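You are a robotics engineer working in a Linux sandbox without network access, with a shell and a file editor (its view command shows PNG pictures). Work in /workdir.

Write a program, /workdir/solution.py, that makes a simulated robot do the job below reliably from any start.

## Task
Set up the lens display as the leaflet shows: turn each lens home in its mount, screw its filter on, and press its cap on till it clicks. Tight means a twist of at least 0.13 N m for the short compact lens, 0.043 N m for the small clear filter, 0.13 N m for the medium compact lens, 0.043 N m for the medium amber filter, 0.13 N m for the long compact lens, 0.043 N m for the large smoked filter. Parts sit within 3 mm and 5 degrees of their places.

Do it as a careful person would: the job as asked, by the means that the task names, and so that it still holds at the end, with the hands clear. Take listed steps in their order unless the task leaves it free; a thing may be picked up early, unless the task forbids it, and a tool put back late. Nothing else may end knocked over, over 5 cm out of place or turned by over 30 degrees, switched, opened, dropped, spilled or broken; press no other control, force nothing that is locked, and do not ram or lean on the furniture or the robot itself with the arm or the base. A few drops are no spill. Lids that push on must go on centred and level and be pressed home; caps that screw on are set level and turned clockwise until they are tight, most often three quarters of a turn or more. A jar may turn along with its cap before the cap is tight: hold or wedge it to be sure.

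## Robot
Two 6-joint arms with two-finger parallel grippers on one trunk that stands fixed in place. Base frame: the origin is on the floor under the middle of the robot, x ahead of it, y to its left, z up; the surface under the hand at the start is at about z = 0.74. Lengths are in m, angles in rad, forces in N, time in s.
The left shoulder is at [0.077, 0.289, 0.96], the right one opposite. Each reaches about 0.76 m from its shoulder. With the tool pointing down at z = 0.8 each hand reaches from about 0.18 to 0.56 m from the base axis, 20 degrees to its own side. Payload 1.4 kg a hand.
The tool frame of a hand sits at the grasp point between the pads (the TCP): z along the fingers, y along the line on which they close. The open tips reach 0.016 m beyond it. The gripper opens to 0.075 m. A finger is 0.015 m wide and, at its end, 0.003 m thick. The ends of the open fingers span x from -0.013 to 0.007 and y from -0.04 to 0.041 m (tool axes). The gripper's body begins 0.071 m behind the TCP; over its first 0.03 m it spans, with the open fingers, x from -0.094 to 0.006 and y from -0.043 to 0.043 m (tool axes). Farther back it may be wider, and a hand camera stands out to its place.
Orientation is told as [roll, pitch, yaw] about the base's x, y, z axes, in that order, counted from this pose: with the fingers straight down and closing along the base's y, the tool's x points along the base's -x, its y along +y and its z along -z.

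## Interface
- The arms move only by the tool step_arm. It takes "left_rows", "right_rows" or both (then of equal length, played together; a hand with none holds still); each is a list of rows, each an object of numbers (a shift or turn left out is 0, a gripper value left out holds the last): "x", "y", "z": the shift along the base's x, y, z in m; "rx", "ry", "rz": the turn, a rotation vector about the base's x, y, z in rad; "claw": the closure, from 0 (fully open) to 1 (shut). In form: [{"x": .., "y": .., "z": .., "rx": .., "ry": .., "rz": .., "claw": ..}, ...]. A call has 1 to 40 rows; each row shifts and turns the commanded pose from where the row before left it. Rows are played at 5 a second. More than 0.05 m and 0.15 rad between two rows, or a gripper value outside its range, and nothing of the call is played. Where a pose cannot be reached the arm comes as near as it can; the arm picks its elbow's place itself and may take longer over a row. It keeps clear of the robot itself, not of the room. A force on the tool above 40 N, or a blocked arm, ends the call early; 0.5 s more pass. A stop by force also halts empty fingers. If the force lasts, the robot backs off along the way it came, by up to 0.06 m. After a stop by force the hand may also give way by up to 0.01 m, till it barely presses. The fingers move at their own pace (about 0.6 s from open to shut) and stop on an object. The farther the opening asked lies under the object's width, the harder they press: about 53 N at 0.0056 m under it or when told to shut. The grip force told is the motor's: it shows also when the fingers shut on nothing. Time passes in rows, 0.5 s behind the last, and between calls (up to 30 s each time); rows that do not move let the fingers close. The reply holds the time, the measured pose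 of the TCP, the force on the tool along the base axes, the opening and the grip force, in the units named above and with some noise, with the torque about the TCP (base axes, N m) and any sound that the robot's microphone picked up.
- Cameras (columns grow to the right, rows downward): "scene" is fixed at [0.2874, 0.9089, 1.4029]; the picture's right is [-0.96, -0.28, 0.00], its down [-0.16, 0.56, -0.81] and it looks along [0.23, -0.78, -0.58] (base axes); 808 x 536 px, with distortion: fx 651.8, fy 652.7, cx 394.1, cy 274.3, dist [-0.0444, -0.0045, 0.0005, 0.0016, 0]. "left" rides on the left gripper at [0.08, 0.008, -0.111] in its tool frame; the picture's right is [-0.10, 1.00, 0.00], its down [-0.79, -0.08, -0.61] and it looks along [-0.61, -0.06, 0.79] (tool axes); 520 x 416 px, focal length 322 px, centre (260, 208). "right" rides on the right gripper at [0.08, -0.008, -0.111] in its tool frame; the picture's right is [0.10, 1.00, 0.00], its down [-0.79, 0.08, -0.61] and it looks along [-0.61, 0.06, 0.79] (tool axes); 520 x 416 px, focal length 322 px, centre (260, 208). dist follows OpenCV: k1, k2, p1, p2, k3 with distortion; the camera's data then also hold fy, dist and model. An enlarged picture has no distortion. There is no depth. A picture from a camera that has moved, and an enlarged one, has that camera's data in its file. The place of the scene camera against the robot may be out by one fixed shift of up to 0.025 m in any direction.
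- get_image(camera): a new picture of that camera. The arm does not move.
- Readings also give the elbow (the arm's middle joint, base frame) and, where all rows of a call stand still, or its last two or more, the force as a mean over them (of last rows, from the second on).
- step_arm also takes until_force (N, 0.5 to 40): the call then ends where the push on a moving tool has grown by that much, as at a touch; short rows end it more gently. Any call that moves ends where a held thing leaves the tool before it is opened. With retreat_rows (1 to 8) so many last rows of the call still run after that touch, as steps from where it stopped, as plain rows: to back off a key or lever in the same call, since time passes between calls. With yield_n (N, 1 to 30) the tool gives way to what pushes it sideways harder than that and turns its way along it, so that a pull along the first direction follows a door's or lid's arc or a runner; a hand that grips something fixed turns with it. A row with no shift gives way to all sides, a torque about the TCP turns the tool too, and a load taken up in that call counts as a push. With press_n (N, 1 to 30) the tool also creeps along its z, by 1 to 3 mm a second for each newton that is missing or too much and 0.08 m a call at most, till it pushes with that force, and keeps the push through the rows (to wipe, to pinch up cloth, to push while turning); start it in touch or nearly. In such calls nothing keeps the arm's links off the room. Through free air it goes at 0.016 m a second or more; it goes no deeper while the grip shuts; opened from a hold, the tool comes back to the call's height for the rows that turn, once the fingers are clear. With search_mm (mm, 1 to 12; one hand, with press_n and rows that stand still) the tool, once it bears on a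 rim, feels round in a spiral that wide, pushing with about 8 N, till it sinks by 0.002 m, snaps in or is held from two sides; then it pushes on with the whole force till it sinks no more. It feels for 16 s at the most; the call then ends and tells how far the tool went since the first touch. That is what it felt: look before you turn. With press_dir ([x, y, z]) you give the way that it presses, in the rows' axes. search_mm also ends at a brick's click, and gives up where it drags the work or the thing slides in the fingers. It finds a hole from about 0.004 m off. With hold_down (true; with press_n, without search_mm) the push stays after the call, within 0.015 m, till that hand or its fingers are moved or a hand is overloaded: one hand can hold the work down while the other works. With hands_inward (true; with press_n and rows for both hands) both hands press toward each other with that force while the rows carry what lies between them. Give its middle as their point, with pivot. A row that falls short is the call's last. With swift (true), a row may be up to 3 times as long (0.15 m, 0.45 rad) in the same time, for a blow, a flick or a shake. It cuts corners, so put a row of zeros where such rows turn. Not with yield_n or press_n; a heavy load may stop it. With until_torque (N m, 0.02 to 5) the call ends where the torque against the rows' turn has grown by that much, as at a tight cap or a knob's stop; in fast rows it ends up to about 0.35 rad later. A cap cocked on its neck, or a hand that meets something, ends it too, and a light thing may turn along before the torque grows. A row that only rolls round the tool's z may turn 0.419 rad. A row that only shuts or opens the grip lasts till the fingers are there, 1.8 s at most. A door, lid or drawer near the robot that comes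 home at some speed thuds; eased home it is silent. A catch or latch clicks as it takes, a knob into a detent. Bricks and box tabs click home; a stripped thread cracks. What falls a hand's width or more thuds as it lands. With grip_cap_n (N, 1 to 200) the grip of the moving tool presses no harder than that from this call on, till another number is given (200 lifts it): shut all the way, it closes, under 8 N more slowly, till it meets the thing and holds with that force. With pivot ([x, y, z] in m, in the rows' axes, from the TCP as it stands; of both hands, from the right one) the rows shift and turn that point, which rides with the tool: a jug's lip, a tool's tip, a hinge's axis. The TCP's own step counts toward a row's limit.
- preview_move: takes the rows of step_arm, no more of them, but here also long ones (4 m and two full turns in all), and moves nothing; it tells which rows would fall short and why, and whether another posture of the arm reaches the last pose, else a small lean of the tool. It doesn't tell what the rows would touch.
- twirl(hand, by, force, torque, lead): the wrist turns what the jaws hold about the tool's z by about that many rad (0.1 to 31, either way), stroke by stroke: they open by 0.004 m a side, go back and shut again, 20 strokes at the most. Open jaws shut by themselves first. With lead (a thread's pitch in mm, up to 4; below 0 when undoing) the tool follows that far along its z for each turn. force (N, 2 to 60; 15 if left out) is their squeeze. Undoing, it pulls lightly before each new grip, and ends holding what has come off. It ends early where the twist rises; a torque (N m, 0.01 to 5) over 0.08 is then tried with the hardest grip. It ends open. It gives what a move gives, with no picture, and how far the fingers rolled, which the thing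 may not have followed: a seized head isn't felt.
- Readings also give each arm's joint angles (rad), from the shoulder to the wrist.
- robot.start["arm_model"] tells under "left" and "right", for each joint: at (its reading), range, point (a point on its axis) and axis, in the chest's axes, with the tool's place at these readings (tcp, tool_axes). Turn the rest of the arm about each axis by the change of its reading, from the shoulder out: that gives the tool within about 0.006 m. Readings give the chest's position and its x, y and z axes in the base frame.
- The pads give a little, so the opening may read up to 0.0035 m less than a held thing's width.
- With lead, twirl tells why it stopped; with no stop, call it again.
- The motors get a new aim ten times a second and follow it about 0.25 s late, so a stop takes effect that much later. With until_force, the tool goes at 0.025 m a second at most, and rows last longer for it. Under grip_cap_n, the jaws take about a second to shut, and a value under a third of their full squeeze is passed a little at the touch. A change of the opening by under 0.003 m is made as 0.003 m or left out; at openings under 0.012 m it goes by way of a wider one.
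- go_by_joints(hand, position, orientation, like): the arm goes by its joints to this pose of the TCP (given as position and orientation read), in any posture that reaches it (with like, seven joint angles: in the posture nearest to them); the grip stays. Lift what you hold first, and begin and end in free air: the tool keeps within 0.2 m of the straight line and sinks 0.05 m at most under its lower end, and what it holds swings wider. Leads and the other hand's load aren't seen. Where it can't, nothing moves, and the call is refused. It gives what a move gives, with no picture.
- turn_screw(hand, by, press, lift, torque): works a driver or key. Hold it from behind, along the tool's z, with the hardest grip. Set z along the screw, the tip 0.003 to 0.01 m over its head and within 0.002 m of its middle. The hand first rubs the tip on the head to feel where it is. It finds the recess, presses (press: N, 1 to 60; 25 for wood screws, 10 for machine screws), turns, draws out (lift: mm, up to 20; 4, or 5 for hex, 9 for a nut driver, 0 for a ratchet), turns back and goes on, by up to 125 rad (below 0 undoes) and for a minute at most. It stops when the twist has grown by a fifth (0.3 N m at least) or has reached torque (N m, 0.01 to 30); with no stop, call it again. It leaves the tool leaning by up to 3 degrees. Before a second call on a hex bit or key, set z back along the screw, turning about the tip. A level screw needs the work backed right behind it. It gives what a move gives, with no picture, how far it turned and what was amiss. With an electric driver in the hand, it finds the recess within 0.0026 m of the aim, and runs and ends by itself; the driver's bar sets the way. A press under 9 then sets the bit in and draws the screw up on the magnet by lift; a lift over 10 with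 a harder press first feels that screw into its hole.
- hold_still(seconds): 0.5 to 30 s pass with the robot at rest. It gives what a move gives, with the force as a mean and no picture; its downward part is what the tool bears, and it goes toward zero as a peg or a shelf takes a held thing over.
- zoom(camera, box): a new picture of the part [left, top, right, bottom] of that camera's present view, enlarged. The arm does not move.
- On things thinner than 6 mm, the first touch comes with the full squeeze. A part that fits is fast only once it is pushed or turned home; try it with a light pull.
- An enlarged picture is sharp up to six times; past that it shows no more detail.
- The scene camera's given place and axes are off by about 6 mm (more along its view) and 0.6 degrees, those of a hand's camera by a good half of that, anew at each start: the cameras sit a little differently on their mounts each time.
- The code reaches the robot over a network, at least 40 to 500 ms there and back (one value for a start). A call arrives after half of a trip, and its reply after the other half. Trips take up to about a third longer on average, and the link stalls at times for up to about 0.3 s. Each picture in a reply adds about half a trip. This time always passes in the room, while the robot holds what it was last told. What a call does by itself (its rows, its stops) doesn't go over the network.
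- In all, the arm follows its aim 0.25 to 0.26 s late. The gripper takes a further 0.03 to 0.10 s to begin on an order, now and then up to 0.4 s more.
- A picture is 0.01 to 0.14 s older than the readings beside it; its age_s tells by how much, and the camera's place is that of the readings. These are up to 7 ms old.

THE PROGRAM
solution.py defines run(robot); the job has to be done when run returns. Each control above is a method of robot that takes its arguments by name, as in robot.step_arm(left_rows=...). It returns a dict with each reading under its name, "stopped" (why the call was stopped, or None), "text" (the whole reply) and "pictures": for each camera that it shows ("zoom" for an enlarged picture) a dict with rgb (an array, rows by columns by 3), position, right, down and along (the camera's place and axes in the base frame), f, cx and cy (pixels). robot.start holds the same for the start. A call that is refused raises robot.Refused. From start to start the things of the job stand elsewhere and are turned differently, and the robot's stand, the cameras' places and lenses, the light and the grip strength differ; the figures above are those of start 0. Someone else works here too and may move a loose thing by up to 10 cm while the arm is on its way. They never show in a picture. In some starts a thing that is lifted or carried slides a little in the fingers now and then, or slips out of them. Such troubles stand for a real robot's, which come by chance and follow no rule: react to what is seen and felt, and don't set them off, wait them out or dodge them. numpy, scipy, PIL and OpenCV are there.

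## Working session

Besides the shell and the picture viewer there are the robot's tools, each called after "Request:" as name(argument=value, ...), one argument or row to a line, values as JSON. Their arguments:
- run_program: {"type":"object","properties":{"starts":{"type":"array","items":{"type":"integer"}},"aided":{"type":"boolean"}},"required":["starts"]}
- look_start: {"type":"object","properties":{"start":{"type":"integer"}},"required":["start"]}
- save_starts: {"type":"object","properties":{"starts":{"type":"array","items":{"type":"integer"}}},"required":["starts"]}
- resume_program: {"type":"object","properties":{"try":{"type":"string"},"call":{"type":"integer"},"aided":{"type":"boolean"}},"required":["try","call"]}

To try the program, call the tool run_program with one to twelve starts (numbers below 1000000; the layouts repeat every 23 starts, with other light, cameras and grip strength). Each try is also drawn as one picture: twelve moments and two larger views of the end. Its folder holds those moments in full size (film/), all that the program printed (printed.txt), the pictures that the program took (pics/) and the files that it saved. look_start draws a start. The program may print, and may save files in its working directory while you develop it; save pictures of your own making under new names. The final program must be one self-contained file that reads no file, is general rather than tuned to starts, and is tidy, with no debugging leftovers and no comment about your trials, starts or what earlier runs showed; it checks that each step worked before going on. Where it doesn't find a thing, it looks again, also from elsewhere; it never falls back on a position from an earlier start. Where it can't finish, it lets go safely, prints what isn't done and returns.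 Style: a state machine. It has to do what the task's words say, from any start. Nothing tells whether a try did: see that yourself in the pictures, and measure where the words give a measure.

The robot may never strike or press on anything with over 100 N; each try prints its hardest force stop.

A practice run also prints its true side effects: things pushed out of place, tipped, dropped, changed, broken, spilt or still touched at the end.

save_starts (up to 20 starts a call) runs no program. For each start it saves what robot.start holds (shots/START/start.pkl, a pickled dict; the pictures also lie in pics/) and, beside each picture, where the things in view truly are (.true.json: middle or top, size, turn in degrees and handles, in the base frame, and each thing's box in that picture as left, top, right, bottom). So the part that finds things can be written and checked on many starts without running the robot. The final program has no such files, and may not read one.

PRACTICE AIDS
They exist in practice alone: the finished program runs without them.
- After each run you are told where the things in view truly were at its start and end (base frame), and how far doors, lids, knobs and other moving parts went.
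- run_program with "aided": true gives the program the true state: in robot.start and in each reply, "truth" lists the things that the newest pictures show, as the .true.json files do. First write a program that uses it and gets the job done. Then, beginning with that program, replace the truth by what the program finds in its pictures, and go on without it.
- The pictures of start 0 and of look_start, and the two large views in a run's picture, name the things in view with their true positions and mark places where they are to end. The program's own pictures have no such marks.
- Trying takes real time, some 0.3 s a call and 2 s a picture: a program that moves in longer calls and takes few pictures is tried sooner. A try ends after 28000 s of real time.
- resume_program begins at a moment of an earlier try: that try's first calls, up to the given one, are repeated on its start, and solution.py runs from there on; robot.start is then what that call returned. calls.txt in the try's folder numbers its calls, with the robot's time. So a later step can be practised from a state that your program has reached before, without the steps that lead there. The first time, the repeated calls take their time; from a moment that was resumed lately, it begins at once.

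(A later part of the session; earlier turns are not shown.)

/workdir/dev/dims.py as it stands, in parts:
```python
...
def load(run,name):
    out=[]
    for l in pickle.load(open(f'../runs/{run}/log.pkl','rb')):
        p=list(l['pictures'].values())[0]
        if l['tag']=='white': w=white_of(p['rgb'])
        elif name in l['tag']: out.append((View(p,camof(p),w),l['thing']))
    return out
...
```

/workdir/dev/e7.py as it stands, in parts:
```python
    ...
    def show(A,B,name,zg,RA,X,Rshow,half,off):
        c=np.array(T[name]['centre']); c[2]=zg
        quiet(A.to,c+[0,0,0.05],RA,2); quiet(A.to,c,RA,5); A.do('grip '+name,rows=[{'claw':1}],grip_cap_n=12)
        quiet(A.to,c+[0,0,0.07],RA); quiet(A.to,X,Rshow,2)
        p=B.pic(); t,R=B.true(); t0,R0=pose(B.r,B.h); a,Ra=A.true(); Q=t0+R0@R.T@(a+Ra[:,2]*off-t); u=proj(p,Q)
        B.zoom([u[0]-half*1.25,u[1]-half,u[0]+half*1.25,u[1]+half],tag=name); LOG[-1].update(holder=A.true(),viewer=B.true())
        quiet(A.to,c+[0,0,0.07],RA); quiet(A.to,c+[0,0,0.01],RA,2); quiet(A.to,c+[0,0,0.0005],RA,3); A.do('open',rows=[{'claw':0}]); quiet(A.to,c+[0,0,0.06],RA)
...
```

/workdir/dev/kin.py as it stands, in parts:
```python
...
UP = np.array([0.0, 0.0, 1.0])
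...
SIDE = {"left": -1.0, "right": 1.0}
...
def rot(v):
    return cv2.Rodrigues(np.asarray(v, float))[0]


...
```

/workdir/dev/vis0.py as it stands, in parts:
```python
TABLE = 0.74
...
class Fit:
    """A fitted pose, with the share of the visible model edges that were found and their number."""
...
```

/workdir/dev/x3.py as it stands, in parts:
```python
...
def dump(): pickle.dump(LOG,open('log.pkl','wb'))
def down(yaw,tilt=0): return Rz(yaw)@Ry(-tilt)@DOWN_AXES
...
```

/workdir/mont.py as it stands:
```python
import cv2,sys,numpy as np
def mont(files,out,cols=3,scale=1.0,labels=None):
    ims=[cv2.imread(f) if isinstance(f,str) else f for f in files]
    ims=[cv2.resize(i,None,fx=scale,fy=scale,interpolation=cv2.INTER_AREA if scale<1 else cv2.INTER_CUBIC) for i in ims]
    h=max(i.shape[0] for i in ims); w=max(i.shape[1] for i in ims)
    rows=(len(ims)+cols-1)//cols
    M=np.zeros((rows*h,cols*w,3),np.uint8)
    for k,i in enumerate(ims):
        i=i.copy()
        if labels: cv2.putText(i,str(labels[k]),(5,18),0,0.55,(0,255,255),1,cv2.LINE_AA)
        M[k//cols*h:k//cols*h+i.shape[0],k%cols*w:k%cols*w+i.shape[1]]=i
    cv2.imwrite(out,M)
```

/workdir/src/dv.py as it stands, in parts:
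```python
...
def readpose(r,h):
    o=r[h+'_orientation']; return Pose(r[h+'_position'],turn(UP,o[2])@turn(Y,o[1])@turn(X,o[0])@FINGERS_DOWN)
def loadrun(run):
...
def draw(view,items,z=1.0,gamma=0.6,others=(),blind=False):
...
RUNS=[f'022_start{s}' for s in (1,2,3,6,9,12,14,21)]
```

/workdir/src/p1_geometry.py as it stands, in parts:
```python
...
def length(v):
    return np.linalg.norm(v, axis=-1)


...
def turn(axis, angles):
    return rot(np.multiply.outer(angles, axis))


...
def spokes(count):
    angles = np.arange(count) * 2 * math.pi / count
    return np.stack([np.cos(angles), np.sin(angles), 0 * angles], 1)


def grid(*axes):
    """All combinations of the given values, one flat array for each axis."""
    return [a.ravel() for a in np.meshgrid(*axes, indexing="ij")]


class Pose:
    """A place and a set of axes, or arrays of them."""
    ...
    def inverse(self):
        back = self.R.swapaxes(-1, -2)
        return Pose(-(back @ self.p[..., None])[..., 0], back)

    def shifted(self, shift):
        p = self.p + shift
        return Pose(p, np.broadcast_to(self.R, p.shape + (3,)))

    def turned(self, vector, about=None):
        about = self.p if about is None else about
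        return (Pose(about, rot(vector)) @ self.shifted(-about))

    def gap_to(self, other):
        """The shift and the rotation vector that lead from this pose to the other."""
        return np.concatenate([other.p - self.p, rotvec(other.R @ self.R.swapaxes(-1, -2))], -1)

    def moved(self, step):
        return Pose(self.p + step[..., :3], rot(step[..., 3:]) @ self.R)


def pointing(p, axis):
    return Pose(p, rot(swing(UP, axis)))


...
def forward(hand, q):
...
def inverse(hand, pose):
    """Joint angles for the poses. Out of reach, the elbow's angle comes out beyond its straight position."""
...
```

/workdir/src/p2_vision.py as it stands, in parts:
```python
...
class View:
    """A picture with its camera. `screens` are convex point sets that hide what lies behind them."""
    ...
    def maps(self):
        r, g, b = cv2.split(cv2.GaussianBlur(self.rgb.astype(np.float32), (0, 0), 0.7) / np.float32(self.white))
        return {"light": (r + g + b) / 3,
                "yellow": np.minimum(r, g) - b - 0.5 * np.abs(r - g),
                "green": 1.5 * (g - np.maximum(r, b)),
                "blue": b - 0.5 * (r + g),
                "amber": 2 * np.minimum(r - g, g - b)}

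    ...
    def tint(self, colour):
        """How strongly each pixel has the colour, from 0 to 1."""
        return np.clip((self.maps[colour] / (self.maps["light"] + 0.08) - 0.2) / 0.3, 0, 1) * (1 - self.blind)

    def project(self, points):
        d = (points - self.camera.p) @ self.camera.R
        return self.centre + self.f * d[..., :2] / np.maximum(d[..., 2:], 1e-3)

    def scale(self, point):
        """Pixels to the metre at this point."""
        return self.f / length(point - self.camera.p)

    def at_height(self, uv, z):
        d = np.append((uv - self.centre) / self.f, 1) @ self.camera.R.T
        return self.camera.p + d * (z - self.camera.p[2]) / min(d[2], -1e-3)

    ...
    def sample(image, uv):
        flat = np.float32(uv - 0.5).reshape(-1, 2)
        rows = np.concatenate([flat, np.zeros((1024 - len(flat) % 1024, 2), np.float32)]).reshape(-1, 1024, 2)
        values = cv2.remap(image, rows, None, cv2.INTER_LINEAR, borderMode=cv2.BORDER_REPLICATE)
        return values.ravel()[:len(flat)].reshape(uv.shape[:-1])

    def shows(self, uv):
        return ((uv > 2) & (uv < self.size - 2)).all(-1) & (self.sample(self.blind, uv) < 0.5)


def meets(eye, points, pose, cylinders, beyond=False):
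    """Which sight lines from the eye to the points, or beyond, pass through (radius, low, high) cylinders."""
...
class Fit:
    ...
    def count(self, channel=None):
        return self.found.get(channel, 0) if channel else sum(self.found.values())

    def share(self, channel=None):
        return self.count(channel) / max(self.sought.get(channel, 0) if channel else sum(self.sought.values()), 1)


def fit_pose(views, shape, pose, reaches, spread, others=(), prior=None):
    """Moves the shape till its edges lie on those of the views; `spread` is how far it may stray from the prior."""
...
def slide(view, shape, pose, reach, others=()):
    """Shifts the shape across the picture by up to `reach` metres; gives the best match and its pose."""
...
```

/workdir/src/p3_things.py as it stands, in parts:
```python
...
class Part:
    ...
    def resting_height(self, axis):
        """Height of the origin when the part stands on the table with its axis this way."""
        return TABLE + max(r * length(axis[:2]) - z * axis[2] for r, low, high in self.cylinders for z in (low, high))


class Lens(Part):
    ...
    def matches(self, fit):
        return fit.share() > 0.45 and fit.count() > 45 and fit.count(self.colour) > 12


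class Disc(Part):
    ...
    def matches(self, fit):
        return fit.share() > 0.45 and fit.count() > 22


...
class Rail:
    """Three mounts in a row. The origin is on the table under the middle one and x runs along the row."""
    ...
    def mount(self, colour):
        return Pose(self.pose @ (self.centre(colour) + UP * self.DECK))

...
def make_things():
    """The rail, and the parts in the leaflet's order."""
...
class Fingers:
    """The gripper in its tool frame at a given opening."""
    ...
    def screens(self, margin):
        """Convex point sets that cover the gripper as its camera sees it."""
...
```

View /workdir/v/a.png

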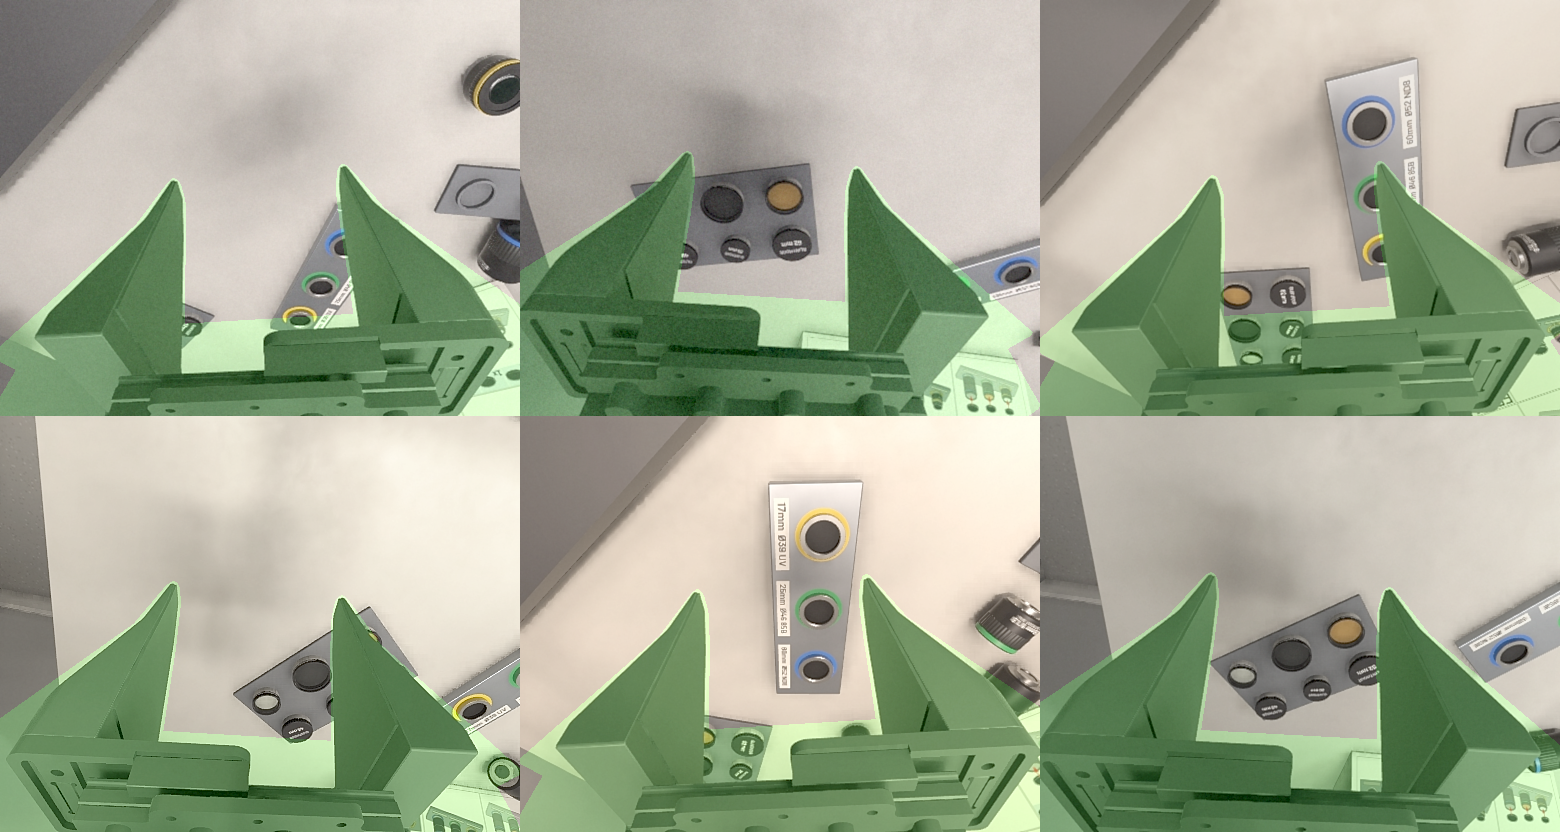

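```bash
cd /workdir/src; cat > p4_finders.py <<'E'


# ---------------------------------------------------------------------------------------------------------------
# Finding things whose place is not known
# ---------------------------------------------------------------------------------------------------------------

WORK_AREA = ((0.2, 0.88), (-0.7, 0.8))
COLOURS = ("yellow", "green", "blue")
LEVEL = (0.01, 0.01, 0.006, 0.02, 0.02, 0.1)
LOOSE = (0.015, 0.015, 0.008, 0.2, 0.2, 0.2)


def in_work_area(point):
    return all(low < value < high for value, (low, high) in zip(point, WORK_AREA))


def plan_view(view, z, step):
    """A level grid of points over the work area at this height, with their pixels and whether these show."""
    xs, ys = (np.arange(low, high, step) for low, high in WORK_AREA)
    points = np.stack(grid(xs, ys, [z]), 1).reshape(len(xs), len(ys), 3)
    uv = view.project(points)
    return points, uv, view.shows(uv)


def peaks(score, floor, apart, count):
    """Indices of the highest local maxima of a map."""
    score = np.float32(score)
    where = np.argwhere((score >= cv2.dilate(score, np.ones((apart, apart), np.uint8))) & (score > floor))
    return sorted(map(tuple, where), key=lambda index: -score[index])[:count]


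def find_rail(view, rail):
    """Looks for coloured rings at the mounts' spacing. Gives a fit and the order of the colours, or None."""
    step = 0.002
    points, uv, shown = plan_view(view, TABLE + rail.DECK + 0.002, step)
    radius = np.hypot(*np.mgrid[-21:22, -21:22]) * step
    on, off = (radius > 0.023) & (radius < 0.031), (radius < 0.016) | ((radius > 0.036) & (radius < 0.042))
    rings = {}
    for colour in COLOURS:
        score = cv2.filter2D(view.sample(view.tint(colour), uv) * shown, -1, on / on.sum() - 2 * off / off.sum())
        rings[colour] = [points[index] for index in peaks(score, 0.12, 21, 3)]
    best = None
    for first, second in itertools.combinations(COLOURS, 2):
        third, = set(COLOURS) - {first, second}
        for a, b in itertools.product(rings[first], rings[second]):
            spaces = round(length(b - a) / rail.SPACING)
            if spaces not in (1, 2) or abs(length(b - a) - spaces * rail.SPACING) > 0.012:
                continue
            choices = ([((first, third, second), (a + b) / 2)] if spaces == 2 else
                       [((first, second, third), b), ((third, first, second), a)])
            for colours, middle in choices:
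                trial = Rail()
                trial.colours = colours
                pose = Pose([*middle[:2], TABLE], turn(UP, math.atan2(*(b - a)[1::-1])))
                fit = fit_pose([view], trial, pose, (0.004, 0.003, 0.002, 0.001), LEVEL)
                if trial.matches(fit) and fit.count(third) > 8 and (best is None or fit.count() > best[0].count()):
                    best = fit, colours
    return best


def lens_attitudes():
    """Upright, leaning, lying and upside down."""
    return [UP, *(UP * 0.94 + spokes(6) * 0.34), *spokes(24), -UP]


def match_lens(view, lens, pixel, others):
    """The best fit of the lens with its coloured band about this pixel."""
    guesses = []
    for axis in lens_attitudes():
        place = view.at_height(pixel, lens.resting_height(axis))
        guesses.append(slide(view, lens, pointing(place, axis), 1.2 * lens.radius, others))
    fits = []
    for _, pose in sorted(guesses, key=lambda guess: -guess[0])[:3]:
        pose = Pose(view.at_height(view.project(pose.p), lens.resting_height(pose.axis)), pose.R)
        fits.append(fit_pose([view], lens, pose, (0.005, 0.003, 0.002, 0.001), LOOSE, others))
    return max(fits, key=lambda fit: fit.count() * fit.share())


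def band_pixels(view, lens, rail, others):
    """The middles of the patches that have the colour of the lens's band, apart from the mounts."""
    mask = np.uint8(view.tint(lens.colour) > 0.4)
    _, _, stats, middles = cv2.connectedComponentsWithStats(mask)
    pixels = []
    for index in 1 + np.argsort(-stats[1:, cv2.CC_STAT_AREA])[:12]:
        pixel = middles[index] + 0.5
        place = view.at_height(pixel, TABLE + rail.DECK)
        area = stats[index, cv2.CC_STAT_AREA] / view.scale(place) ** 2
        on_mount = rail.pose is not None and length(place - rail.mount(lens.colour).p) < 0.034
        covered = any(meets(view.camera.p, place[None], other.pose, other.cylinders, True)[0] for other in others)
        if in_work_area(view.at_height(pixel, TABLE + 0.04)) and 2e-5 < area < 2e-3 and not on_mount and not covered:
            pixels.append(pixel)
    return pixels[:4]


def face_of(view, disc, pose):
    """What the middle of a disc looks like: its brightness, its amber tint and how much lettering it has."""
    points = np.stack(grid(*[np.arange(-0.016, 0.0161, 0.0005)] * 2, [-0.001]), 1)
    uv = view.project(pose @ points[length(points) < 0.62 * disc.radius])
    uv = uv[view.shows(uv)]
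    if len(uv) < 800:
        return None
    light = view.maps["light"]
    size = 2 * int(0.002 * view.scale(pose.p)) + 3
    marks = cv2.morphologyEx(light, cv2.MORPH_TOPHAT, np.ones((size, size), np.uint8))
    level = np.median(view.sample(light, uv))
    return level, view.sample(view.tint("amber"), uv).mean(), np.percentile(view.sample(marks, uv), 90) / (level + 0.05)


def looks_like(view, disc, pose):
    """Whether the face at this pose is that of this kind of disc."""
    face = face_of(view, disc, pose)
    if face is None:
        return False
    level, amber, lettering = face
    if amber > 0.3:
        return isinstance(disc, Filter) and disc.glass == "amber"
    if lettering > 0.3:
        return isinstance(disc, Cap)
    return isinstance(disc, Filter) and disc.glass == ("clear" if level > 0.4 else "smoked")


def dark_rings(view, radius, z, others):
    """Places where a dark ring of this radius may lie with its top at this height."""
    points, uv, shown = plan_view(view, z, 0.002)
    light = view.maps["light"]
    dark = np.float32((view.sample(light, uv) < 0.6) & shown)
    rim = np.abs(np.hypot(*np.mgrid[-15:16, -15:16]) * 0.002 - radius + 0.002) < 0.001
    likely = cv2.filter2D(dark, -1, rim / rim.sum()) > 0.6
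    centres, out = points[likely][:, None], spokes(32)
    lower = UP * 0.0065 * (((view.camera.p - centres) * out).sum(2, keepdims=True) > 0)
    inner, outer = (view.project(centres + out * (radius + by) - lower) for by in (-0.0015, 0.0018))
    low, high = view.sample(light, inner), view.sample(light, outer)
    score = np.zeros(likely.shape)
    score[likely] = (np.clip((high - low) / (high + 0.05), -0.1, 0.3) * view.shows(outer)).mean(1)
    places = [points[index] for index in peaks(score, 0.09, 11, 14)]
    return [place for place in places
            if not any(meets(view.camera.p, place[None], other.pose, other.cylinders, True)[0] for other in others)]


def find_discs(view, discs, others):
    """Fits for those of the discs that lie face up in the view."""
    found = []
    rings = {radius: dark_rings(view, radius, TABLE + 0.019, others) for radius in {disc.radius for disc in discs}}
    for disc in discs:
        for place in rings[disc.radius]:
            if looks_like(view, disc, Pose(place)):
                pose = slide(view, disc, Pose(place), 0.004, others)[1]
                fit = fit_pose([view], disc, pose, (0.002, 0.0015, 0.001), LEVEL, others)
                if disc.matches(fit) and looks_like(view, disc, fit.pose):
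                    found.append((disc, fit))
    return found
E
cat >> dv.py <<'E'
def fingercal(L):
    for h in SIDE:
        ls=[l for l in L if l.get('hand')==h]; m=ls[0]['tool'].inverse()@ls[0]['view'].camera
        vs=[View(l['pic'],m,l['view'].white) for l in ls if l['tag']=='fingers' and l['gap']>0.07]; F=Fingers(0.075)
        best=max((fit_pose(vs,F,slide(vs[0],F,Pose(m.axis*d),0.008)[1],(0.002,0.001,0.0006),(.005,.005,.005,.002,.002,.002),prior=Pose()) for d in (-0.008,0,0.008)),key=Fit.count)
        m=best.pose.inverse()@m
        for l in ls: l['mount']=m; l['view']=View(l['pic'],l['tool']@m,l['view'].white,[l['tool']@s for s in Fingers(l['gap']).screens(0.001)])
E
cat > t2.py <<'E'
from dv import *
ims=[]
for run in RUNS:
    L,T=loadrun(run); fingercal(L); rail,parts=make_things(); t=T['lens display rail']; out=[]
    for l in L:
        if l['tag'] not in('survey','rail','scene'): continue
        t0=time.time(); r=find_rail(l['view'],rail)
        if r is None: out.append(l['tag'][0]+':-'); continue
        f,c=r; out.append('%s:%s %.2f %d'%(l['tag'][0],''.join(x[0] for x in c),f.share(),1000*length(f.pose.p[:2]-t['centre'][:2])))
        rail.colours=c
        if l['tag']=='rail' and len(ims)<9 and len(out)%4==0: R=Rail(); R.colours=c; ims.append(draw(l['view'],[(R,f.pose)],1.2)[:300])
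    print(run,' | '.join(out),'%.1fs'%(time.time()-t0))
mont(ims,'../v/a.png',3)
E
python t2.py
```

```text
022_start1 s:- | s:- | r:ygb 0.91 13 | r:ygb 0.86 11 | r:ygb 0.86 12 | r:ygb 0.93 14 | s:- | s:- | r:ygb 0.93 5 | r:ygb 0.86 8 | r:ygb 0.88 9 | r:ygb 0.93 7 | s:ygb 0.57 8 0.2s
022_start2 s:ygb 0.85 16 | s:ygb 0.84 8 | r:ygb 0.85 13 | r:ygb 0.88 15 | r:ygb 0.86 15 | r:ygb 0.86 15 | s:- | s:- | r:ygb 0.82 11 | r:ygb 0.85 12 | r:ygb 0.87 14 | r:ygb 0.89 10 | s:ygb 0.70 20 0.2s
022_start3 s:ygb 0.86 13 | s:- | r:ygb 0.96 10 | r:ygb 0.86 13 | r:ygb 0.94 10 | r:ygb 0.92 15 | s:- | s:- | r:ygb 0.77 8 | r:ygb 0.80 10 | r:ygb 0.83 9 | r:ygb 0.90 8 | s:ygb 0.84 15 0.2s
022_start6 s:- | s:ygb 0.89 10 | r:ygb 0.97 7 | r:ygb 0.86 6 | r:ygb 0.94 7 | r:ygb 0.97 4 | s:ygb 0.72 15 | s:- | r:ygb 0.76 16 | r:ygb 0.80 17 | r:ygb 0.81 18 | r:ygb 0.85 16 | s:ygb 0.80 18 0.2s
022_start9 s:ygb 0.87 17 | s:ygb 0.84 6 | r:ygb 0.92 9 | r:ygb 0.84 6 | r:ygb 0.90 8 | r:ygb 0.91 8 | s:- | s:- | r:ygb 0.77 9 | r:ygb 0.76 8 | r:ygb 0.80 7 | r:ygb 0.86 6 | s:ygb 0.55 15 0.2s
022_start12 s:ygb 0.77 8 | s:- | r:ygb 0.87 13 | r:ygb 0.87 13 | r:ygb 0.94 10 | r:ygb 0.88 13 | s:- | s:- | r:ygb 0.86 17 | r:ygb 0.82 17 | r:ygb 0.77 19 | r:ygb 0.83 18 | s:ygb 0.62 23 0.3s
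022_start14 s:- | s:- | r:ygb 0.82 9 | r:ygb 0.82 10 | r:ygb 0.88 10 | r:ygb 0.86 9 | s:- | s:- | r:ygb 0.80 8 | r:ygb 0.81 7 | r:- | r:ygb 0.86 10 | s:ygb 0.79 17 0.2s
022_start21 s:ygb 0.86 4 | s:ygb 0.92 28 | r:ygb 0.92 2 | r:ygb 0.84 4 | r:ygb 0.94 1 | r:ygb 0.90 4 | s:- | s:- | r:ygb 0.92 38 | r:ygb 0.80 36 | r:ygb 0.91 38 | r:ygb 0.91 36 | s:ygb 0.83 9 0.2s
```

View /workdir/v/a.png

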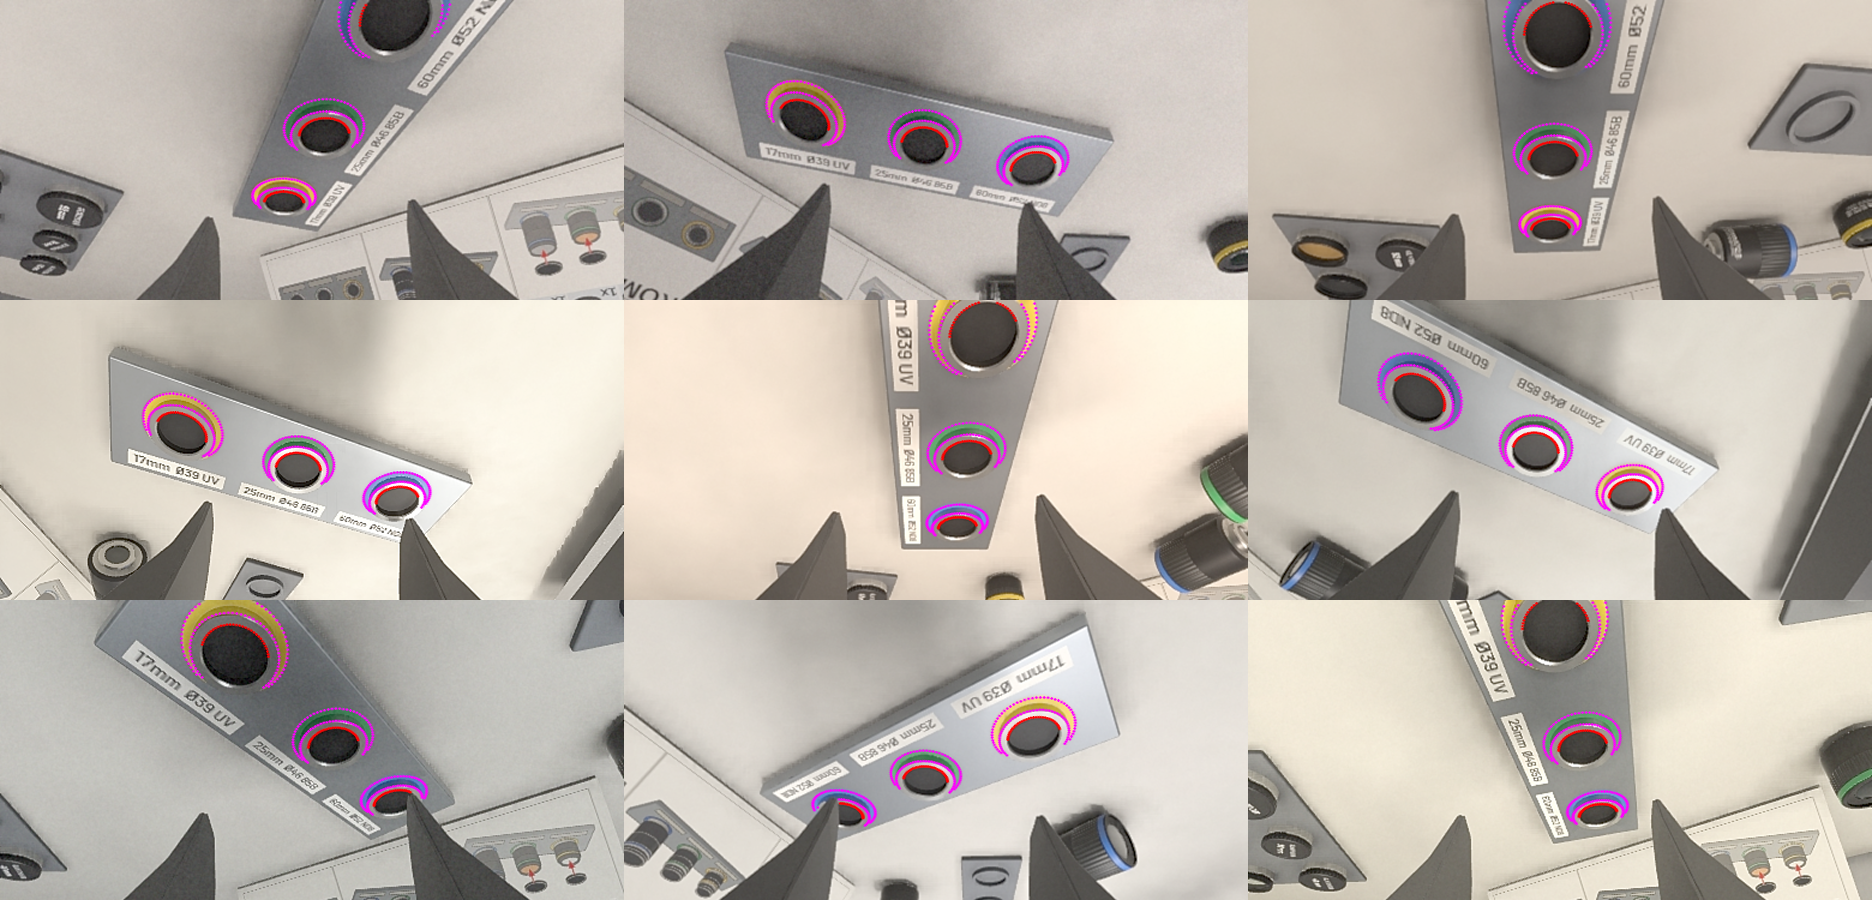

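```bash
cd /workdir/src; cat > t3.py <<'E'
from dv import *
def calibrate(h,mount,sights,rail_pose,sig):
    def res(x):
        rail=rail_pose.moved(np.array([x[6],x[7],0,0,0,x[8]])); out=[x[:6]/sig,x[9:12]/0.006]
        cam=mount.turned(x[9:12],np.zeros(3))
        for q,camera,fit,W in sights:
            seen=forward(h,q+x[:6])@cam@camera.inverse()@fit.pose
            out.append(W@seen.gap_to(rail))
        return np.concatenate(out)
    r=least_squares(res,np.zeros(12),loss='soft_l1',x_scale=0.01); return r
for run in RUNS:
    L,T=loadrun(run); fingercal(L); rail,parts=make_things(); t=T['lens display rail']; a=t['yaw']*DEG; tr=Pose(np.array([*t['centre'][:2],0.74])+0.0088*turn(UP,a)@Y,turn(UP,a))
    for h in SIDE:
        S=[]
        for l in L:
            if l.get('hand')!=h or l['tag'] not in('survey','rail'): continue
            r=find_rail(l['view'],rail)
            if r is None: continue
            f,rail.colours=r; f=fit_pose([l['view']],rail,f.pose,(0.002,0.001,0.0007),(.05,.05,.05,.2,.2,.2))
            C=np.linalg.inv(f.information+np.eye(6))*4+np.diag(np.square([.001,.001,.001,.003,.003,.003])); W=np.linalg.cholesky(np.linalg.inv(C)).T
            S.append((inverse(h,l['tool']),l['view'].camera,f,W)); mount=l['mount']
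        r=calibrate(h,mount,S,tr,np.array([.5,.7,.7,1,1,4])*DEG); x=r.x; cam=mount.turned(x[9:12],np.zeros(3)); rp=tr.moved(np.array([x[6],x[7],0,0,0,x[8]]))
        E=np.array([(forward(h,q+x[:6])@cam@c.inverse()@f.pose).gap_to(rp) for q,c,f,W in S])
        print(run[4:],h[0],len(S),'dq',(x[:6]/DEG).round(1),'cam',(x[9:]/DEG).round(1),'rail',(x[6:8]*1000).round(1),(x[8]/DEG).round(1),'rms',(np.sqrt((E**2).mean(0))*[1000,1000,1000,57,57,57]).round(1))
E
python t3.py
```

```text
start1 l 4 dq [-0.  -0.3  0.1 -3.  -1.   0.9] cam [ 0.1 -0.5  0. ] rail [12.6 -6.1] 0.2 rms [0.8 0.6 0.4 0.4 0.7 0.2]
start1 r 4 dq [ 0.  -0.3  0.2  1.   1.3  1. ] cam [-0.1 -0.3 -0. ] rail [-1.1 -0.5] 0.9 rms [1.  0.7 0.6 0.4 0.8 0.2]
start2 l 6 dq [-0.  -0.8  0.5  1.5  0.5 -1.6] cam [-0.2 -0.1 -0.1] rail [-8.1  0.4] 0.2 rms [1.7 0.8 1.2 1.1 0.8 0.2]
start2 r 4 dq [ 0.   0.2  0.7  1.6 -0.4 -4.4] cam [-0.2 -0.2 -0.1] rail [-12.1   9. ] 1.7 rms [1.  0.9 0.7 0.6 0.5 0.3]
start3 l 5 dq [-0.  -0.6  0.3  1.1 -1.5 -0.8] cam [-0.1  0.   0. ] rail [-6.1 -4.7] -1.6 rms [1.9 0.8 0.8 0.6 0.7 0.2]
start3 r 4 dq [ 0.  -0.2  0.2 -0.8 -0.4 -1.1] cam [ 0.  0. -0.] rail [2.6 4.5] 1.2 rms [0.8 0.7 0.6 0.6 0.3 0.3]
start6 l 5 dq [-0.  -0.7  0.4 -0.2  0.5 -1. ] cam [ 0.  0. -0.] rail [ 1.5 -0.1] -0.1 rms [1.7 1.5 1.2 1.2 0.5 0.2]
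start6 r 5 dq [-0.   0.5 -0.2  0.4 -0.6  0.6] cam [-0.1 -0.6 -0.1] rail [-3.1  9.8] 0.5 rms [3.  3.9 2.8 0.9 0.4 0.2]
start9 l 6 dq [-0.  -0.3 -0.3 -0.6  0.6 -1. ] cam [-0.3 -0.2 -0. ] rail [5.  0.8] -0.1 rms [4.2 2.3 3.3 1.4 1.2 0.3]
start9 r 4 dq [ 0.  -0.1 -0.  -0.9 -1.  -1.9] cam [-0.2 -0.1 -0.1] rail [3.  7.4] 0.8 rms [0.8 0.9 0.3 0.8 0.4 0.1]
start12 l 5 dq [-0.  -0.2  0.   0.9  0.1 -1.2] cam [-0.1 -0.4 -0. ] rail [-1.4  0.1] -0.4 rms [1.1 0.8 1.5 1.4 0.4 0.2]
start12 r 4 dq [-0.  -0.3 -0.1 -1.9  2.  -4.1] cam [-0.  -0.  -0.1] rail [14.4 -8.5] -1.1 rms [0.6 0.6 0.9 0.2 0.2 0.2]
start14 l 4 dq [-0.  -0.4 -0.  -0.4  0.4 -1.2] cam [-0.3 -0.1 -0. ] rail [4.9 1.9] -0.9 rms [0.8 0.5 1.3 0.7 0.4 0.1]
start14 r 3 dq [ 0.  -0.1 -0.5 -2.3  0.8  1.2] cam [-0.  -0.2 -0. ] rail [13.9  2.8] 1.0 rms [0.4 0.6 0.4 0.6 0.3 0.1]
start21 l 6 dq [-0.  -0.8  0.6  2.4 -0.2 -3.2] cam [-0.1 -0.4 -0. ] rail [-12.5  -1.1] -0.0 rms [1.7 1.2 1.  1.7 0.5 0.3]
start21 r 4 dq [0.  0.2 0.5 2.7 1.1 0.3] cam [-0.4 -0.3 -0.1] rail [-13.6   7.5] 1.0 rms [0.3 1.4 1.2 1.  0.1 0.1]
```

```bash
cd /workdir/src; cat > t3.py <<'E'
from dv import *
import os
def sights():
  D=[]
  for run in RUNS:
    L,T=loadrun(run); fingercal(L); rail,parts=make_things(); t=T['lens display rail']; a=t['yaw']*DEG; tr=Pose(np.array([*t['centre'][:2],0.74])+0.0088*turn(UP,a)@Y,turn(UP,a))
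    for h in SIDE:
        S=[]
        for l in L:
            if l.get('hand')!=h or l['tag'] not in('survey','rail'): continue
            r=find_rail(l['view'],rail)
            if r is None: continue
            f,rail.colours=r; f=fit_pose([l['view']],rail,f.pose,(0.002,0.001,0.0007),(.05,.05,.05,.2,.2,.2))
            C=np.linalg.inv(f.information+np.eye(6))*4+np.diag(np.square([.001,.001,.001,.003,.003,.003])); W=np.linalg.cholesky(np.linalg.inv(C)).T
            z=l['tool'].inverse()@f.pose; S.append((inverse(h,l['tool']),z.p,z.R,W))
        D.append((run,h,tr.p,tr.R,S))
  return D
if not os.path.exists('s.pkl'): pickle.dump(sights(),open('s.pkl','wb'))
D=pickle.load(open('s.pkl','rb'))
def model(h,q,x): return forward(h,q+x[:6])@Pose(x[9:12],rot(x[6:9]))
for name,sig in (('joints',np.r_[np.array([1,1,1,3,3,4,.3,.3,.3])*DEG,[1e-4]*3]),('tool',np.r_[np.array([.1,.5,.5,.1,.1,.1,3,3,3])*DEG,[3e-3]*3]),('both',np.r_[np.array([.5,.6,.6,.6,.6,.6,3,3,3])*DEG,[2e-3]*3]),('base',None)):
  tot=[]
  for run,h,p,R,S in D:
    tr=Pose(p,R)
    if name=='base':
        sig=np.r_[np.array([1,1,1,3,3,4,.3,.3,.3])*DEG,[10e-3]*3]; model=lambda h,q,x:(forward(h,q+x[:6])@Pose([0,0,0],rot(x[6:9]))).shifted(x[9:12])
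    def res(x): return np.concatenate([x[:12]/sig,x[12:]/[.0005,.0005,.005]]+[W@(model(h,q,x)@Pose(zp,zR)).gap_to(tr.moved(np.array([x[12],x[13],0,0,0,x[14]]))) for q,zp,zR,W in S])
    r=least_squares(res,np.zeros(15),loss='soft_l1',x_scale=0.01); x=r.x; tot.append(r.cost)
    if name in('both','base'): print(name,run[4:],h[0],'dq',(x[:6]/DEG).round(1),'rot',(x[6:9]/DEG).round(1),(x[9:12]*1000).round(1),'%.1f'%r.cost)
  print(name,np.round(tot,0),sum(tot))
E
python t3.py
```

```text
joints [20.  4. 22.  7. 13.  7. 11. 12. 21.  6.  9.  7.  7. 13. 32.  9.] 199.7174965459798
tool [14. 14. 21. 23. 16.  8. 11. 15. 18.  7.  8. 16.  6.  6. 35. 42.] 261.1296186570967
both start1 l dq [ 0.1 -0.6 -0.1 -0.8 -0.8  0. ] rot [ 0.8 -2.4 -0.9] [ 5.9  0.4 -0.2] 9.1
both start1 r dq [ 0.  -0.3  0.3  0.9  1.3  0.1] rot [ 0.1 -0.4  1.6] [-0.6  1.4  0.2] 6.3
both start2 l dq [-0.4  0.1  0.1  0.3  0.2 -0.1] rot [-0.6  0.7  1.8] [ 0.2  1.4 -5.1] 18.9
both start2 r dq [-1.5  0.1  1.   1.3 -0.3 -0.2] rot [-0.2 -0.4 -4. ] [ 0.2 -1.5 -0.4] 10.4
both start3 l dq [-1.   0.   0.3  0.3 -1.4 -0. ] rot [-0.1  0.4  0.2] [ 0.6  0.3 -4.5] 13.1
both start3 r dq [-0.1 -0.2  0.2 -0.1 -0.5  0. ] rot [ 0.4  0.1 -0.1] [ 0.4  0.5 -1. ] 7.2
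both start6 l dq [ 0.1 -0.5  0.3 -0.   0.5 -0.1] rot [-0.1 -0.3  0.8] [ 1.9  0.5 -1. ] 9.7
both start6 r dq [-0.8  0.5  0.2  0.8 -0.4  0.1] rot [ 0.  -1.4  0.5] [ 0.5  1.4 -1.9] 9.5
both start9 l dq [ 0.3 -0.1 -0.  -0.5  0.6 -0. ] rot [-0.7 -1.1  0.6] [ 2.8 -0.  -2.4] 15.8
both start9 r dq [-0.3 -0.3  0.1  0.  -0.7 -0. ] rot [ 0.1 -0.4 -1.6] [ 1.   0.5 -0.6] 5.8
both start12 l dq [-0.2  0.1  0.3  0.4 -0.1 -0.1] rot [-0.3 -0.5  0.9] [-0.4  0.4 -3.1] 7.5
both start12 r dq [ 1.2 -0.4 -0.3 -1.   1.5 -0.1] rot [ 0.8 -0.8 -4. ] [ 2.6 -0.  -0.2] 8.8
both start14 l dq [ 0.3 -0.4  0.  -0.   0.1  0.1] rot [-0.9 -0.6  0.2] [ 0.9 -0.9 -0.5] 5.4
both start14 r dq [ 0.2 -0.4 -0.4 -0.4  0.3  0.2] rot [ 1.3 -1.9  1.9] [ 4.   5.9 -0.6] 6.9
both start21 l dq [-0.7  0.   0.5  0.5  0.3 -0.2] rot [0.6 0.7 3. ] [ 0.4  4.4 -5.4] 30.6
both start21 r dq [-1.8  0.3  0.6  2.3  1.1 -0. ] rot [-0.7 -0.4 -0.5] [ 0.1  0.1 -0.4] 12.5
both [ 9.  6. 19. 10. 13.  7. 10. 10. 16.  6.  8.  9.  5.  7. 31. 12.] 177.56557959677934
base start1 l dq [-0.  -0.8  0.3 -2.8 -1.1  0.7] rot [ 0.1 -0.4  0. ] [-11.7   5.7  -3. ] 5.5
base start1 r dq [-0.  -0.7  0.1  1.6  1.6  1.8] rot [-0.1 -0.3  0. ] [ 1.6  3.  -3.5] 4.1
base start2 l dq [ 0.2 -0.7  1.2  0.8  0.5 -1.5] rot [-0.1 -0.1 -0. ] [8.5 0.4 3.1] 12.4
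base start2 r dq [-0.9 -0.1  0.5  2.2 -0.3 -3.7] rot [-0.1 -0.2 -0.1] [ 5.3 -1.6 -2.2] 6.7
base start3 l dq [-1.2 -0.5  0.9  0.4 -1.7 -0.5] rot [-0.1 -0.  -0. ] [ 2.7 -1.9  3.8] 11.4
base start3 r dq [-0.3 -0.   0.6 -1.3 -0.4 -0.3] rot [ 0.1  0.  -0. ] [-5.4 -2.5  3.1] 5.7
base start6 l dq [-0.  -1.   0.7 -0.2  0.5 -0.9] rot [ 0.  0. -0.] [-1.  -0.2 -1. ] 10.5
base start6 r dq [-0.5  1.1 -0.6  0.4 -0.5  0.5] rot [-0.1 -0.6 -0. ] [-1.7 -6.   3.5] 7.7
base start9 l dq [-0.1  0.1  0.4 -1.7  0.7 -1. ] rot [-0.3 -0.1 -0. ] [-6.5 -1.6  7. ] 16.4
base start9 r dq [-0.3 -0.4  0.2 -1.  -1.  -1.5] rot [-0.1 -0.1 -0.1] [-5.6 -4.8 -1.7] 3.7
base start12 l dq [-0.3  0.3  0.5  0.1  0.2 -1.1] rot [-0.1 -0.3 -0. ] [-0.5 -2.8  6.3] 7.7
base start12 r dq [ 1.  -0.5  0.  -1.9  2.1 -4.2] rot [-0.1 -0.  -0. ] [-8.   0.9 -1.4] 3.9
base start14 l dq [-0.  -0.4  0.1 -0.6  0.5 -0.4] rot [-0.4 -0.1 -0. ] [-5.  -2.6  0.6] 5.4
base start14 r dq [ 0.1 -0.3 -0.4 -2.3  1.2  2.2] rot [ 0.  -0.1 -0. ] [-15.   -1.8  -1.3] 3.0
base start21 l dq [-0.1 -0.8  1.9  1.2 -0.2 -3.2] rot [-0.1 -0.3 -0. ] [12.9  0.2  5.4] 17.8
base start21 r dq [-0.7  0.1  0.5  3.   1.3  0.5] rot [-0.3 -0.2 -0. ] [ 8.1 -1.8 -0.2] 7.3
base [ 5.  4. 12.  7. 11.  6. 11.  8. 16.  4.  8.  4.  5.  3. 18.  7.] 129.24786316444028
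```

```bash
cd /workdir/src; cat > t4.py <<'E'
from dv import *
for run in RUNS[:4]+RUNS[-2:]:
    L=pickle.load(open(f'/workdir/runs/{run}/log.pkl','rb'))
    for h in SIDE:
        E=[]
        for l in L:
            if l.get('hand')!=h: continue
            q=np.delete(l['read'][h+'_joint angles'],2); E.append(forward(h,q).gap_to(readpose(l['read'],h)))
        E=np.array(E)*[1000,1000,1000,57,57,57]; print(run,h,E.mean(0).round(1),E.std(0).round(1))
D=pickle.load(open('s.pkl','rb'))
for run,h,p,R,S in D:
    if run[4:] in('start1','start21','start14','start2'):
        print(run,h)
        for q,zp,zR,W in S:
            t=forward(h,q); true=Pose(p,R)@Pose(zp,zR).inverse(); e=t.gap_to(true); print('   q',q.round(2),'err',(e[:3]*1000).round(0),'tool-frame rot',(t.R.T@e[3:]/DEG).round(1),'sd',(np.sqrt(np.diag(np.linalg.inv(W.T@W)))[3:]/DEG).round(1))
E
python t4.py
```

```text
022_start1 left [ 0.1 -0.1  0.1 -0.  -0.  -0. ] [0.1 0.2 0.4 0.  0.1 0. ]
022_start1 right [ 0.   0.1 -0.2  0.   0.   0. ] [0.3 0.2 0.4 0.  0.1 0.1]
022_start2 left [ 0.1  0.1 -0.   0.  -0.   0. ] [0.2 0.3 0.3 0.  0.1 0.1]
022_start2 right [-0.   0.1 -0.   0.   0.   0. ] [0.1 0.2 0.3 0.1 0.  0.1]
022_start3 left [-0.2  0.1  0.1  0.   0.   0. ] [0.2 0.2 0.5 0.  0.1 0.1]
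022_start3 right [ 0.  -0.1 -0.1 -0.   0.  -0. ] [0.2 0.2 0.2 0.1 0.1 0. ]
022_start6 left [ 0.  -0.  -0.2 -0.   0.  -0. ] [0.2 0.2 0.2 0.  0.1 0.1]
022_start6 right [ 0.  -0.1 -0.1 -0.   0.  -0. ] [0.2 0.3 0.2 0.  0.1 0. ]
022_start14 left [-0.1 -0.  -0.1  0.   0.   0. ] [0.3 0.3 0.2 0.1 0.1 0. ]
022_start14 right [-0.1  0.1 -0.   0.   0.   0. ] [0.3 0.3 0.4 0.  0.1 0. ]
022_start21 left [-0.  -0.1 -0.  -0.   0.  -0. ] [0.3 0.3 0.2 0.1 0.1 0.1]
022_start21 right [-0. -0.  0.  0. -0. -0.] [0.2 0.3 0.3 0.  0.1 0.1]
022_start1 left
   q [0.57 1.03 0.64 1.22 1.73 0.56] err [-4. -4.  3.] tool-frame rot [ 2.6 -3.4 -1. ] sd [0.6 0.9 0.3]
   q [0.5  0.65 1.32 0.78 1.58 0.01] err [-5. -4.  4.] tool-frame rot [ 0.9 -3.9 -0.2] sd [0.6 0.9 0.3]
   q [ 0.41  1.04  0.6   1.27  1.37 -0.76] err [-2. -2.  3.] tool-frame rot [-1.1 -4.  -0.3] sd [0.7 0.8 0.2]
   q [0.59 0.82 0.89 1.17 1.71 0.48] err [-7. -4.  2.] tool-frame rot [ 2.  -4.  -0.8] sd [0.7 1.1 0.3]
022_start1 right
   q [ 0.49  0.95  0.82  1.02  1.36 -0.55] err [-3. -4.  0.] tool-frame rot [0.8 0.9 1.8] sd [0.8 0.9 0.3]
   q [0.59 0.79 1.09 0.87 1.57 0.01] err [-2. -5. -1.] tool-frame rot [1.5 0.4 1.9] sd [0.9 1.1 0.4]
   q [0.69 1.01 0.71 1.08 1.8  0.57] err [-2. -4. -0.] tool-frame rot [ 1.5 -1.7  2.1] sd [0.7 1.  0.3]
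   q [ 0.55  0.93  0.69  1.22  1.5  -0.22] err [-5. -5. -0.] tool-frame rot [1.2 0.5 1.8] sd [1.  1.3 0.3]
022_start2 left
   q [0.6  0.11 1.72 1.38 1.57 0.  ] err [-3.  2.  1.] tool-frame rot [-2.8  0.7  1.6] sd [1.8 1.3 0.3]
   q [-0.34  0.11  1.72  1.38  1.57 -0.  ] err [-1.  0.  3.] tool-frame rot [-0.6  0.9  1.9] sd [1.1 0.6 0.2]
   q [0.21 0.79 1.08 1.41 1.44 0.76] err [2. 5. 4.] tool-frame rot [-1.3  1.1  1.5] sd [1.2 0.8 0.2]
   q [ 0.37 -0.05  2.22  0.57  1.58  0.03] err [-1.  4. -0.] tool-frame rot [-1.1  1.1  1.7] sd [0.7 0.5 0.2]
   q [ 0.5   0.74  1.16  1.38  1.7  -0.73] err [ 1. -1.  6.] tool-frame rot [-1.4  2.6  1.2] sd [1.1 0.7 0.2]
   q [0.4  0.32 1.59 1.14 1.61 0.46] err [-1.  7.  3.] tool-frame rot [-0.7  1.2  2. ] sd [1.1 0.9 0.2]
022_start2 right
   q [ 0.79  1.    0.74  1.11  1.29 -0.77] err [  7. -14.  -4.] tool-frame rot [-2.2  1.9 -1.9] sd [1.1 0.6 0.3]
   q [0.93 0.75 1.16 0.84 1.58 0.01] err [  4. -18.  -8.] tool-frame rot [-0.   1.7 -2.7] sd [1.2 0.8 0.4]
   q [1.02 0.95 0.83 1.02 1.8  0.58] err [  6. -17.  -7.] tool-frame rot [ 1.6  1.6 -3.2] sd [0.9 0.6 0.3]
   q [ 0.85  0.92  0.7   1.25  1.45 -0.45] err [  3. -17.  -6.] tool-frame rot [-1.2  0.9 -2.9] sd [1.4 0.9 0.4]
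022_start14 left
   q [0.6  0.98 0.72 1.27 1.82 1.  ] err [-1. -0.  2.] tool-frame rot [ 0.5 -0.7 -0.1] sd [1.  0.4 0.2]
   q [0.49 0.51 1.54 0.69 1.58 0.02] err [-3. -3.  4.] tool-frame rot [-1.1 -0.6  0.6] sd [0.9 0.5 0.3]
   q [ 0.43  0.97  0.72  1.3   1.44 -0.73] err [-1. -4.  5.] tool-frame rot [-1.4  0.7  0.6] sd [1.  0.5 0.3]
   q [0.54 0.85 0.8  1.33 1.66 0.46] err [-3. -3.  1.] tool-frame rot [-0.9 -1.6  0.2] sd [1.1 0.6 0.2]
022_start14 right
   q [ 0.52  1.01  0.71  1.15  1.28 -0.78] err [-5.  0.  4.] tool-frame rot [ 2.6 -2.1  1.5] sd [1.3 0.5 0.4]
   q [0.65 0.76 1.14 0.85 1.57 0.01] err [-4.  5.  6.] tool-frame rot [ 1.3 -3.   2. ] sd [0.8 0.4 0.2]
   q [ 0.57  0.94  0.65  1.28  1.44 -0.44] err [-7.  1.  2.] tool-frame rot [ 2.2 -3.5  2.1] sd [1.3 0.5 0.3]
022_start21 left
   q [0.6  0.11 1.73 1.38 1.57 0.  ] err [ 1. -1.  3.] tool-frame rot [-2.3  2.8  2.4] sd [1.6 1.1 0.3]
   q [-0.35  0.1   1.73  1.38  1.58 -0.01] err [-3.  1. -1.] tool-frame rot [1.6 1.5 3.1] sd [1.6 1.  0.6]
   q [0.35 0.69 1.24 1.34 1.43 0.75] err [1. 7. 5.] tool-frame rot [-1.4  1.4  3. ] sd [1.6 0.9 0.2]
   q [ 0.52 -0.12  2.29  0.57  1.58  0.03] err [-2.  9. -2.] tool-frame rot [-0.5  1.7  2.9] sd [1.1 0.5 0.3]
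   q [ 0.66  0.65  1.32  1.32  1.7  -0.72] err [7. 3. 4.] tool-frame rot [1.4 3.1 3.2] sd [1.1 0.4 0.2]
   q [0.56 0.24 1.69 1.12 1.62 0.46] err [-3.  3.  1.] tool-frame rot [-3.   1.2  3.5] sd [1.2 0.6 0.2]
022_start21 right
   q [ 0.86  1.01  0.64  1.37  1.41 -0.95] err [  5. -22.  -4.] tool-frame rot [-2.3  2.6  1.8] sd [1.5 0.5 0.3]
   q [0.94 0.49 1.56 0.69 1.57 0.01] err [  6. -19.  -7.] tool-frame rot [1.2 3.3 1.1] sd [1.1 0.4 0.3]
   q [1.05 0.95 0.78 1.25 1.82 1.  ] err [  9. -18.  -3.] tool-frame rot [ 4.2  0.4 -0. ] sd [0.9 0.5 0.2]
   q [ 0.88  0.78  0.92  1.27  1.49 -0.43] err [  4. -23.  -4.] tool-frame rot [-0.9  1.6  1.4] sd [1.6 0.6 0.4]
```

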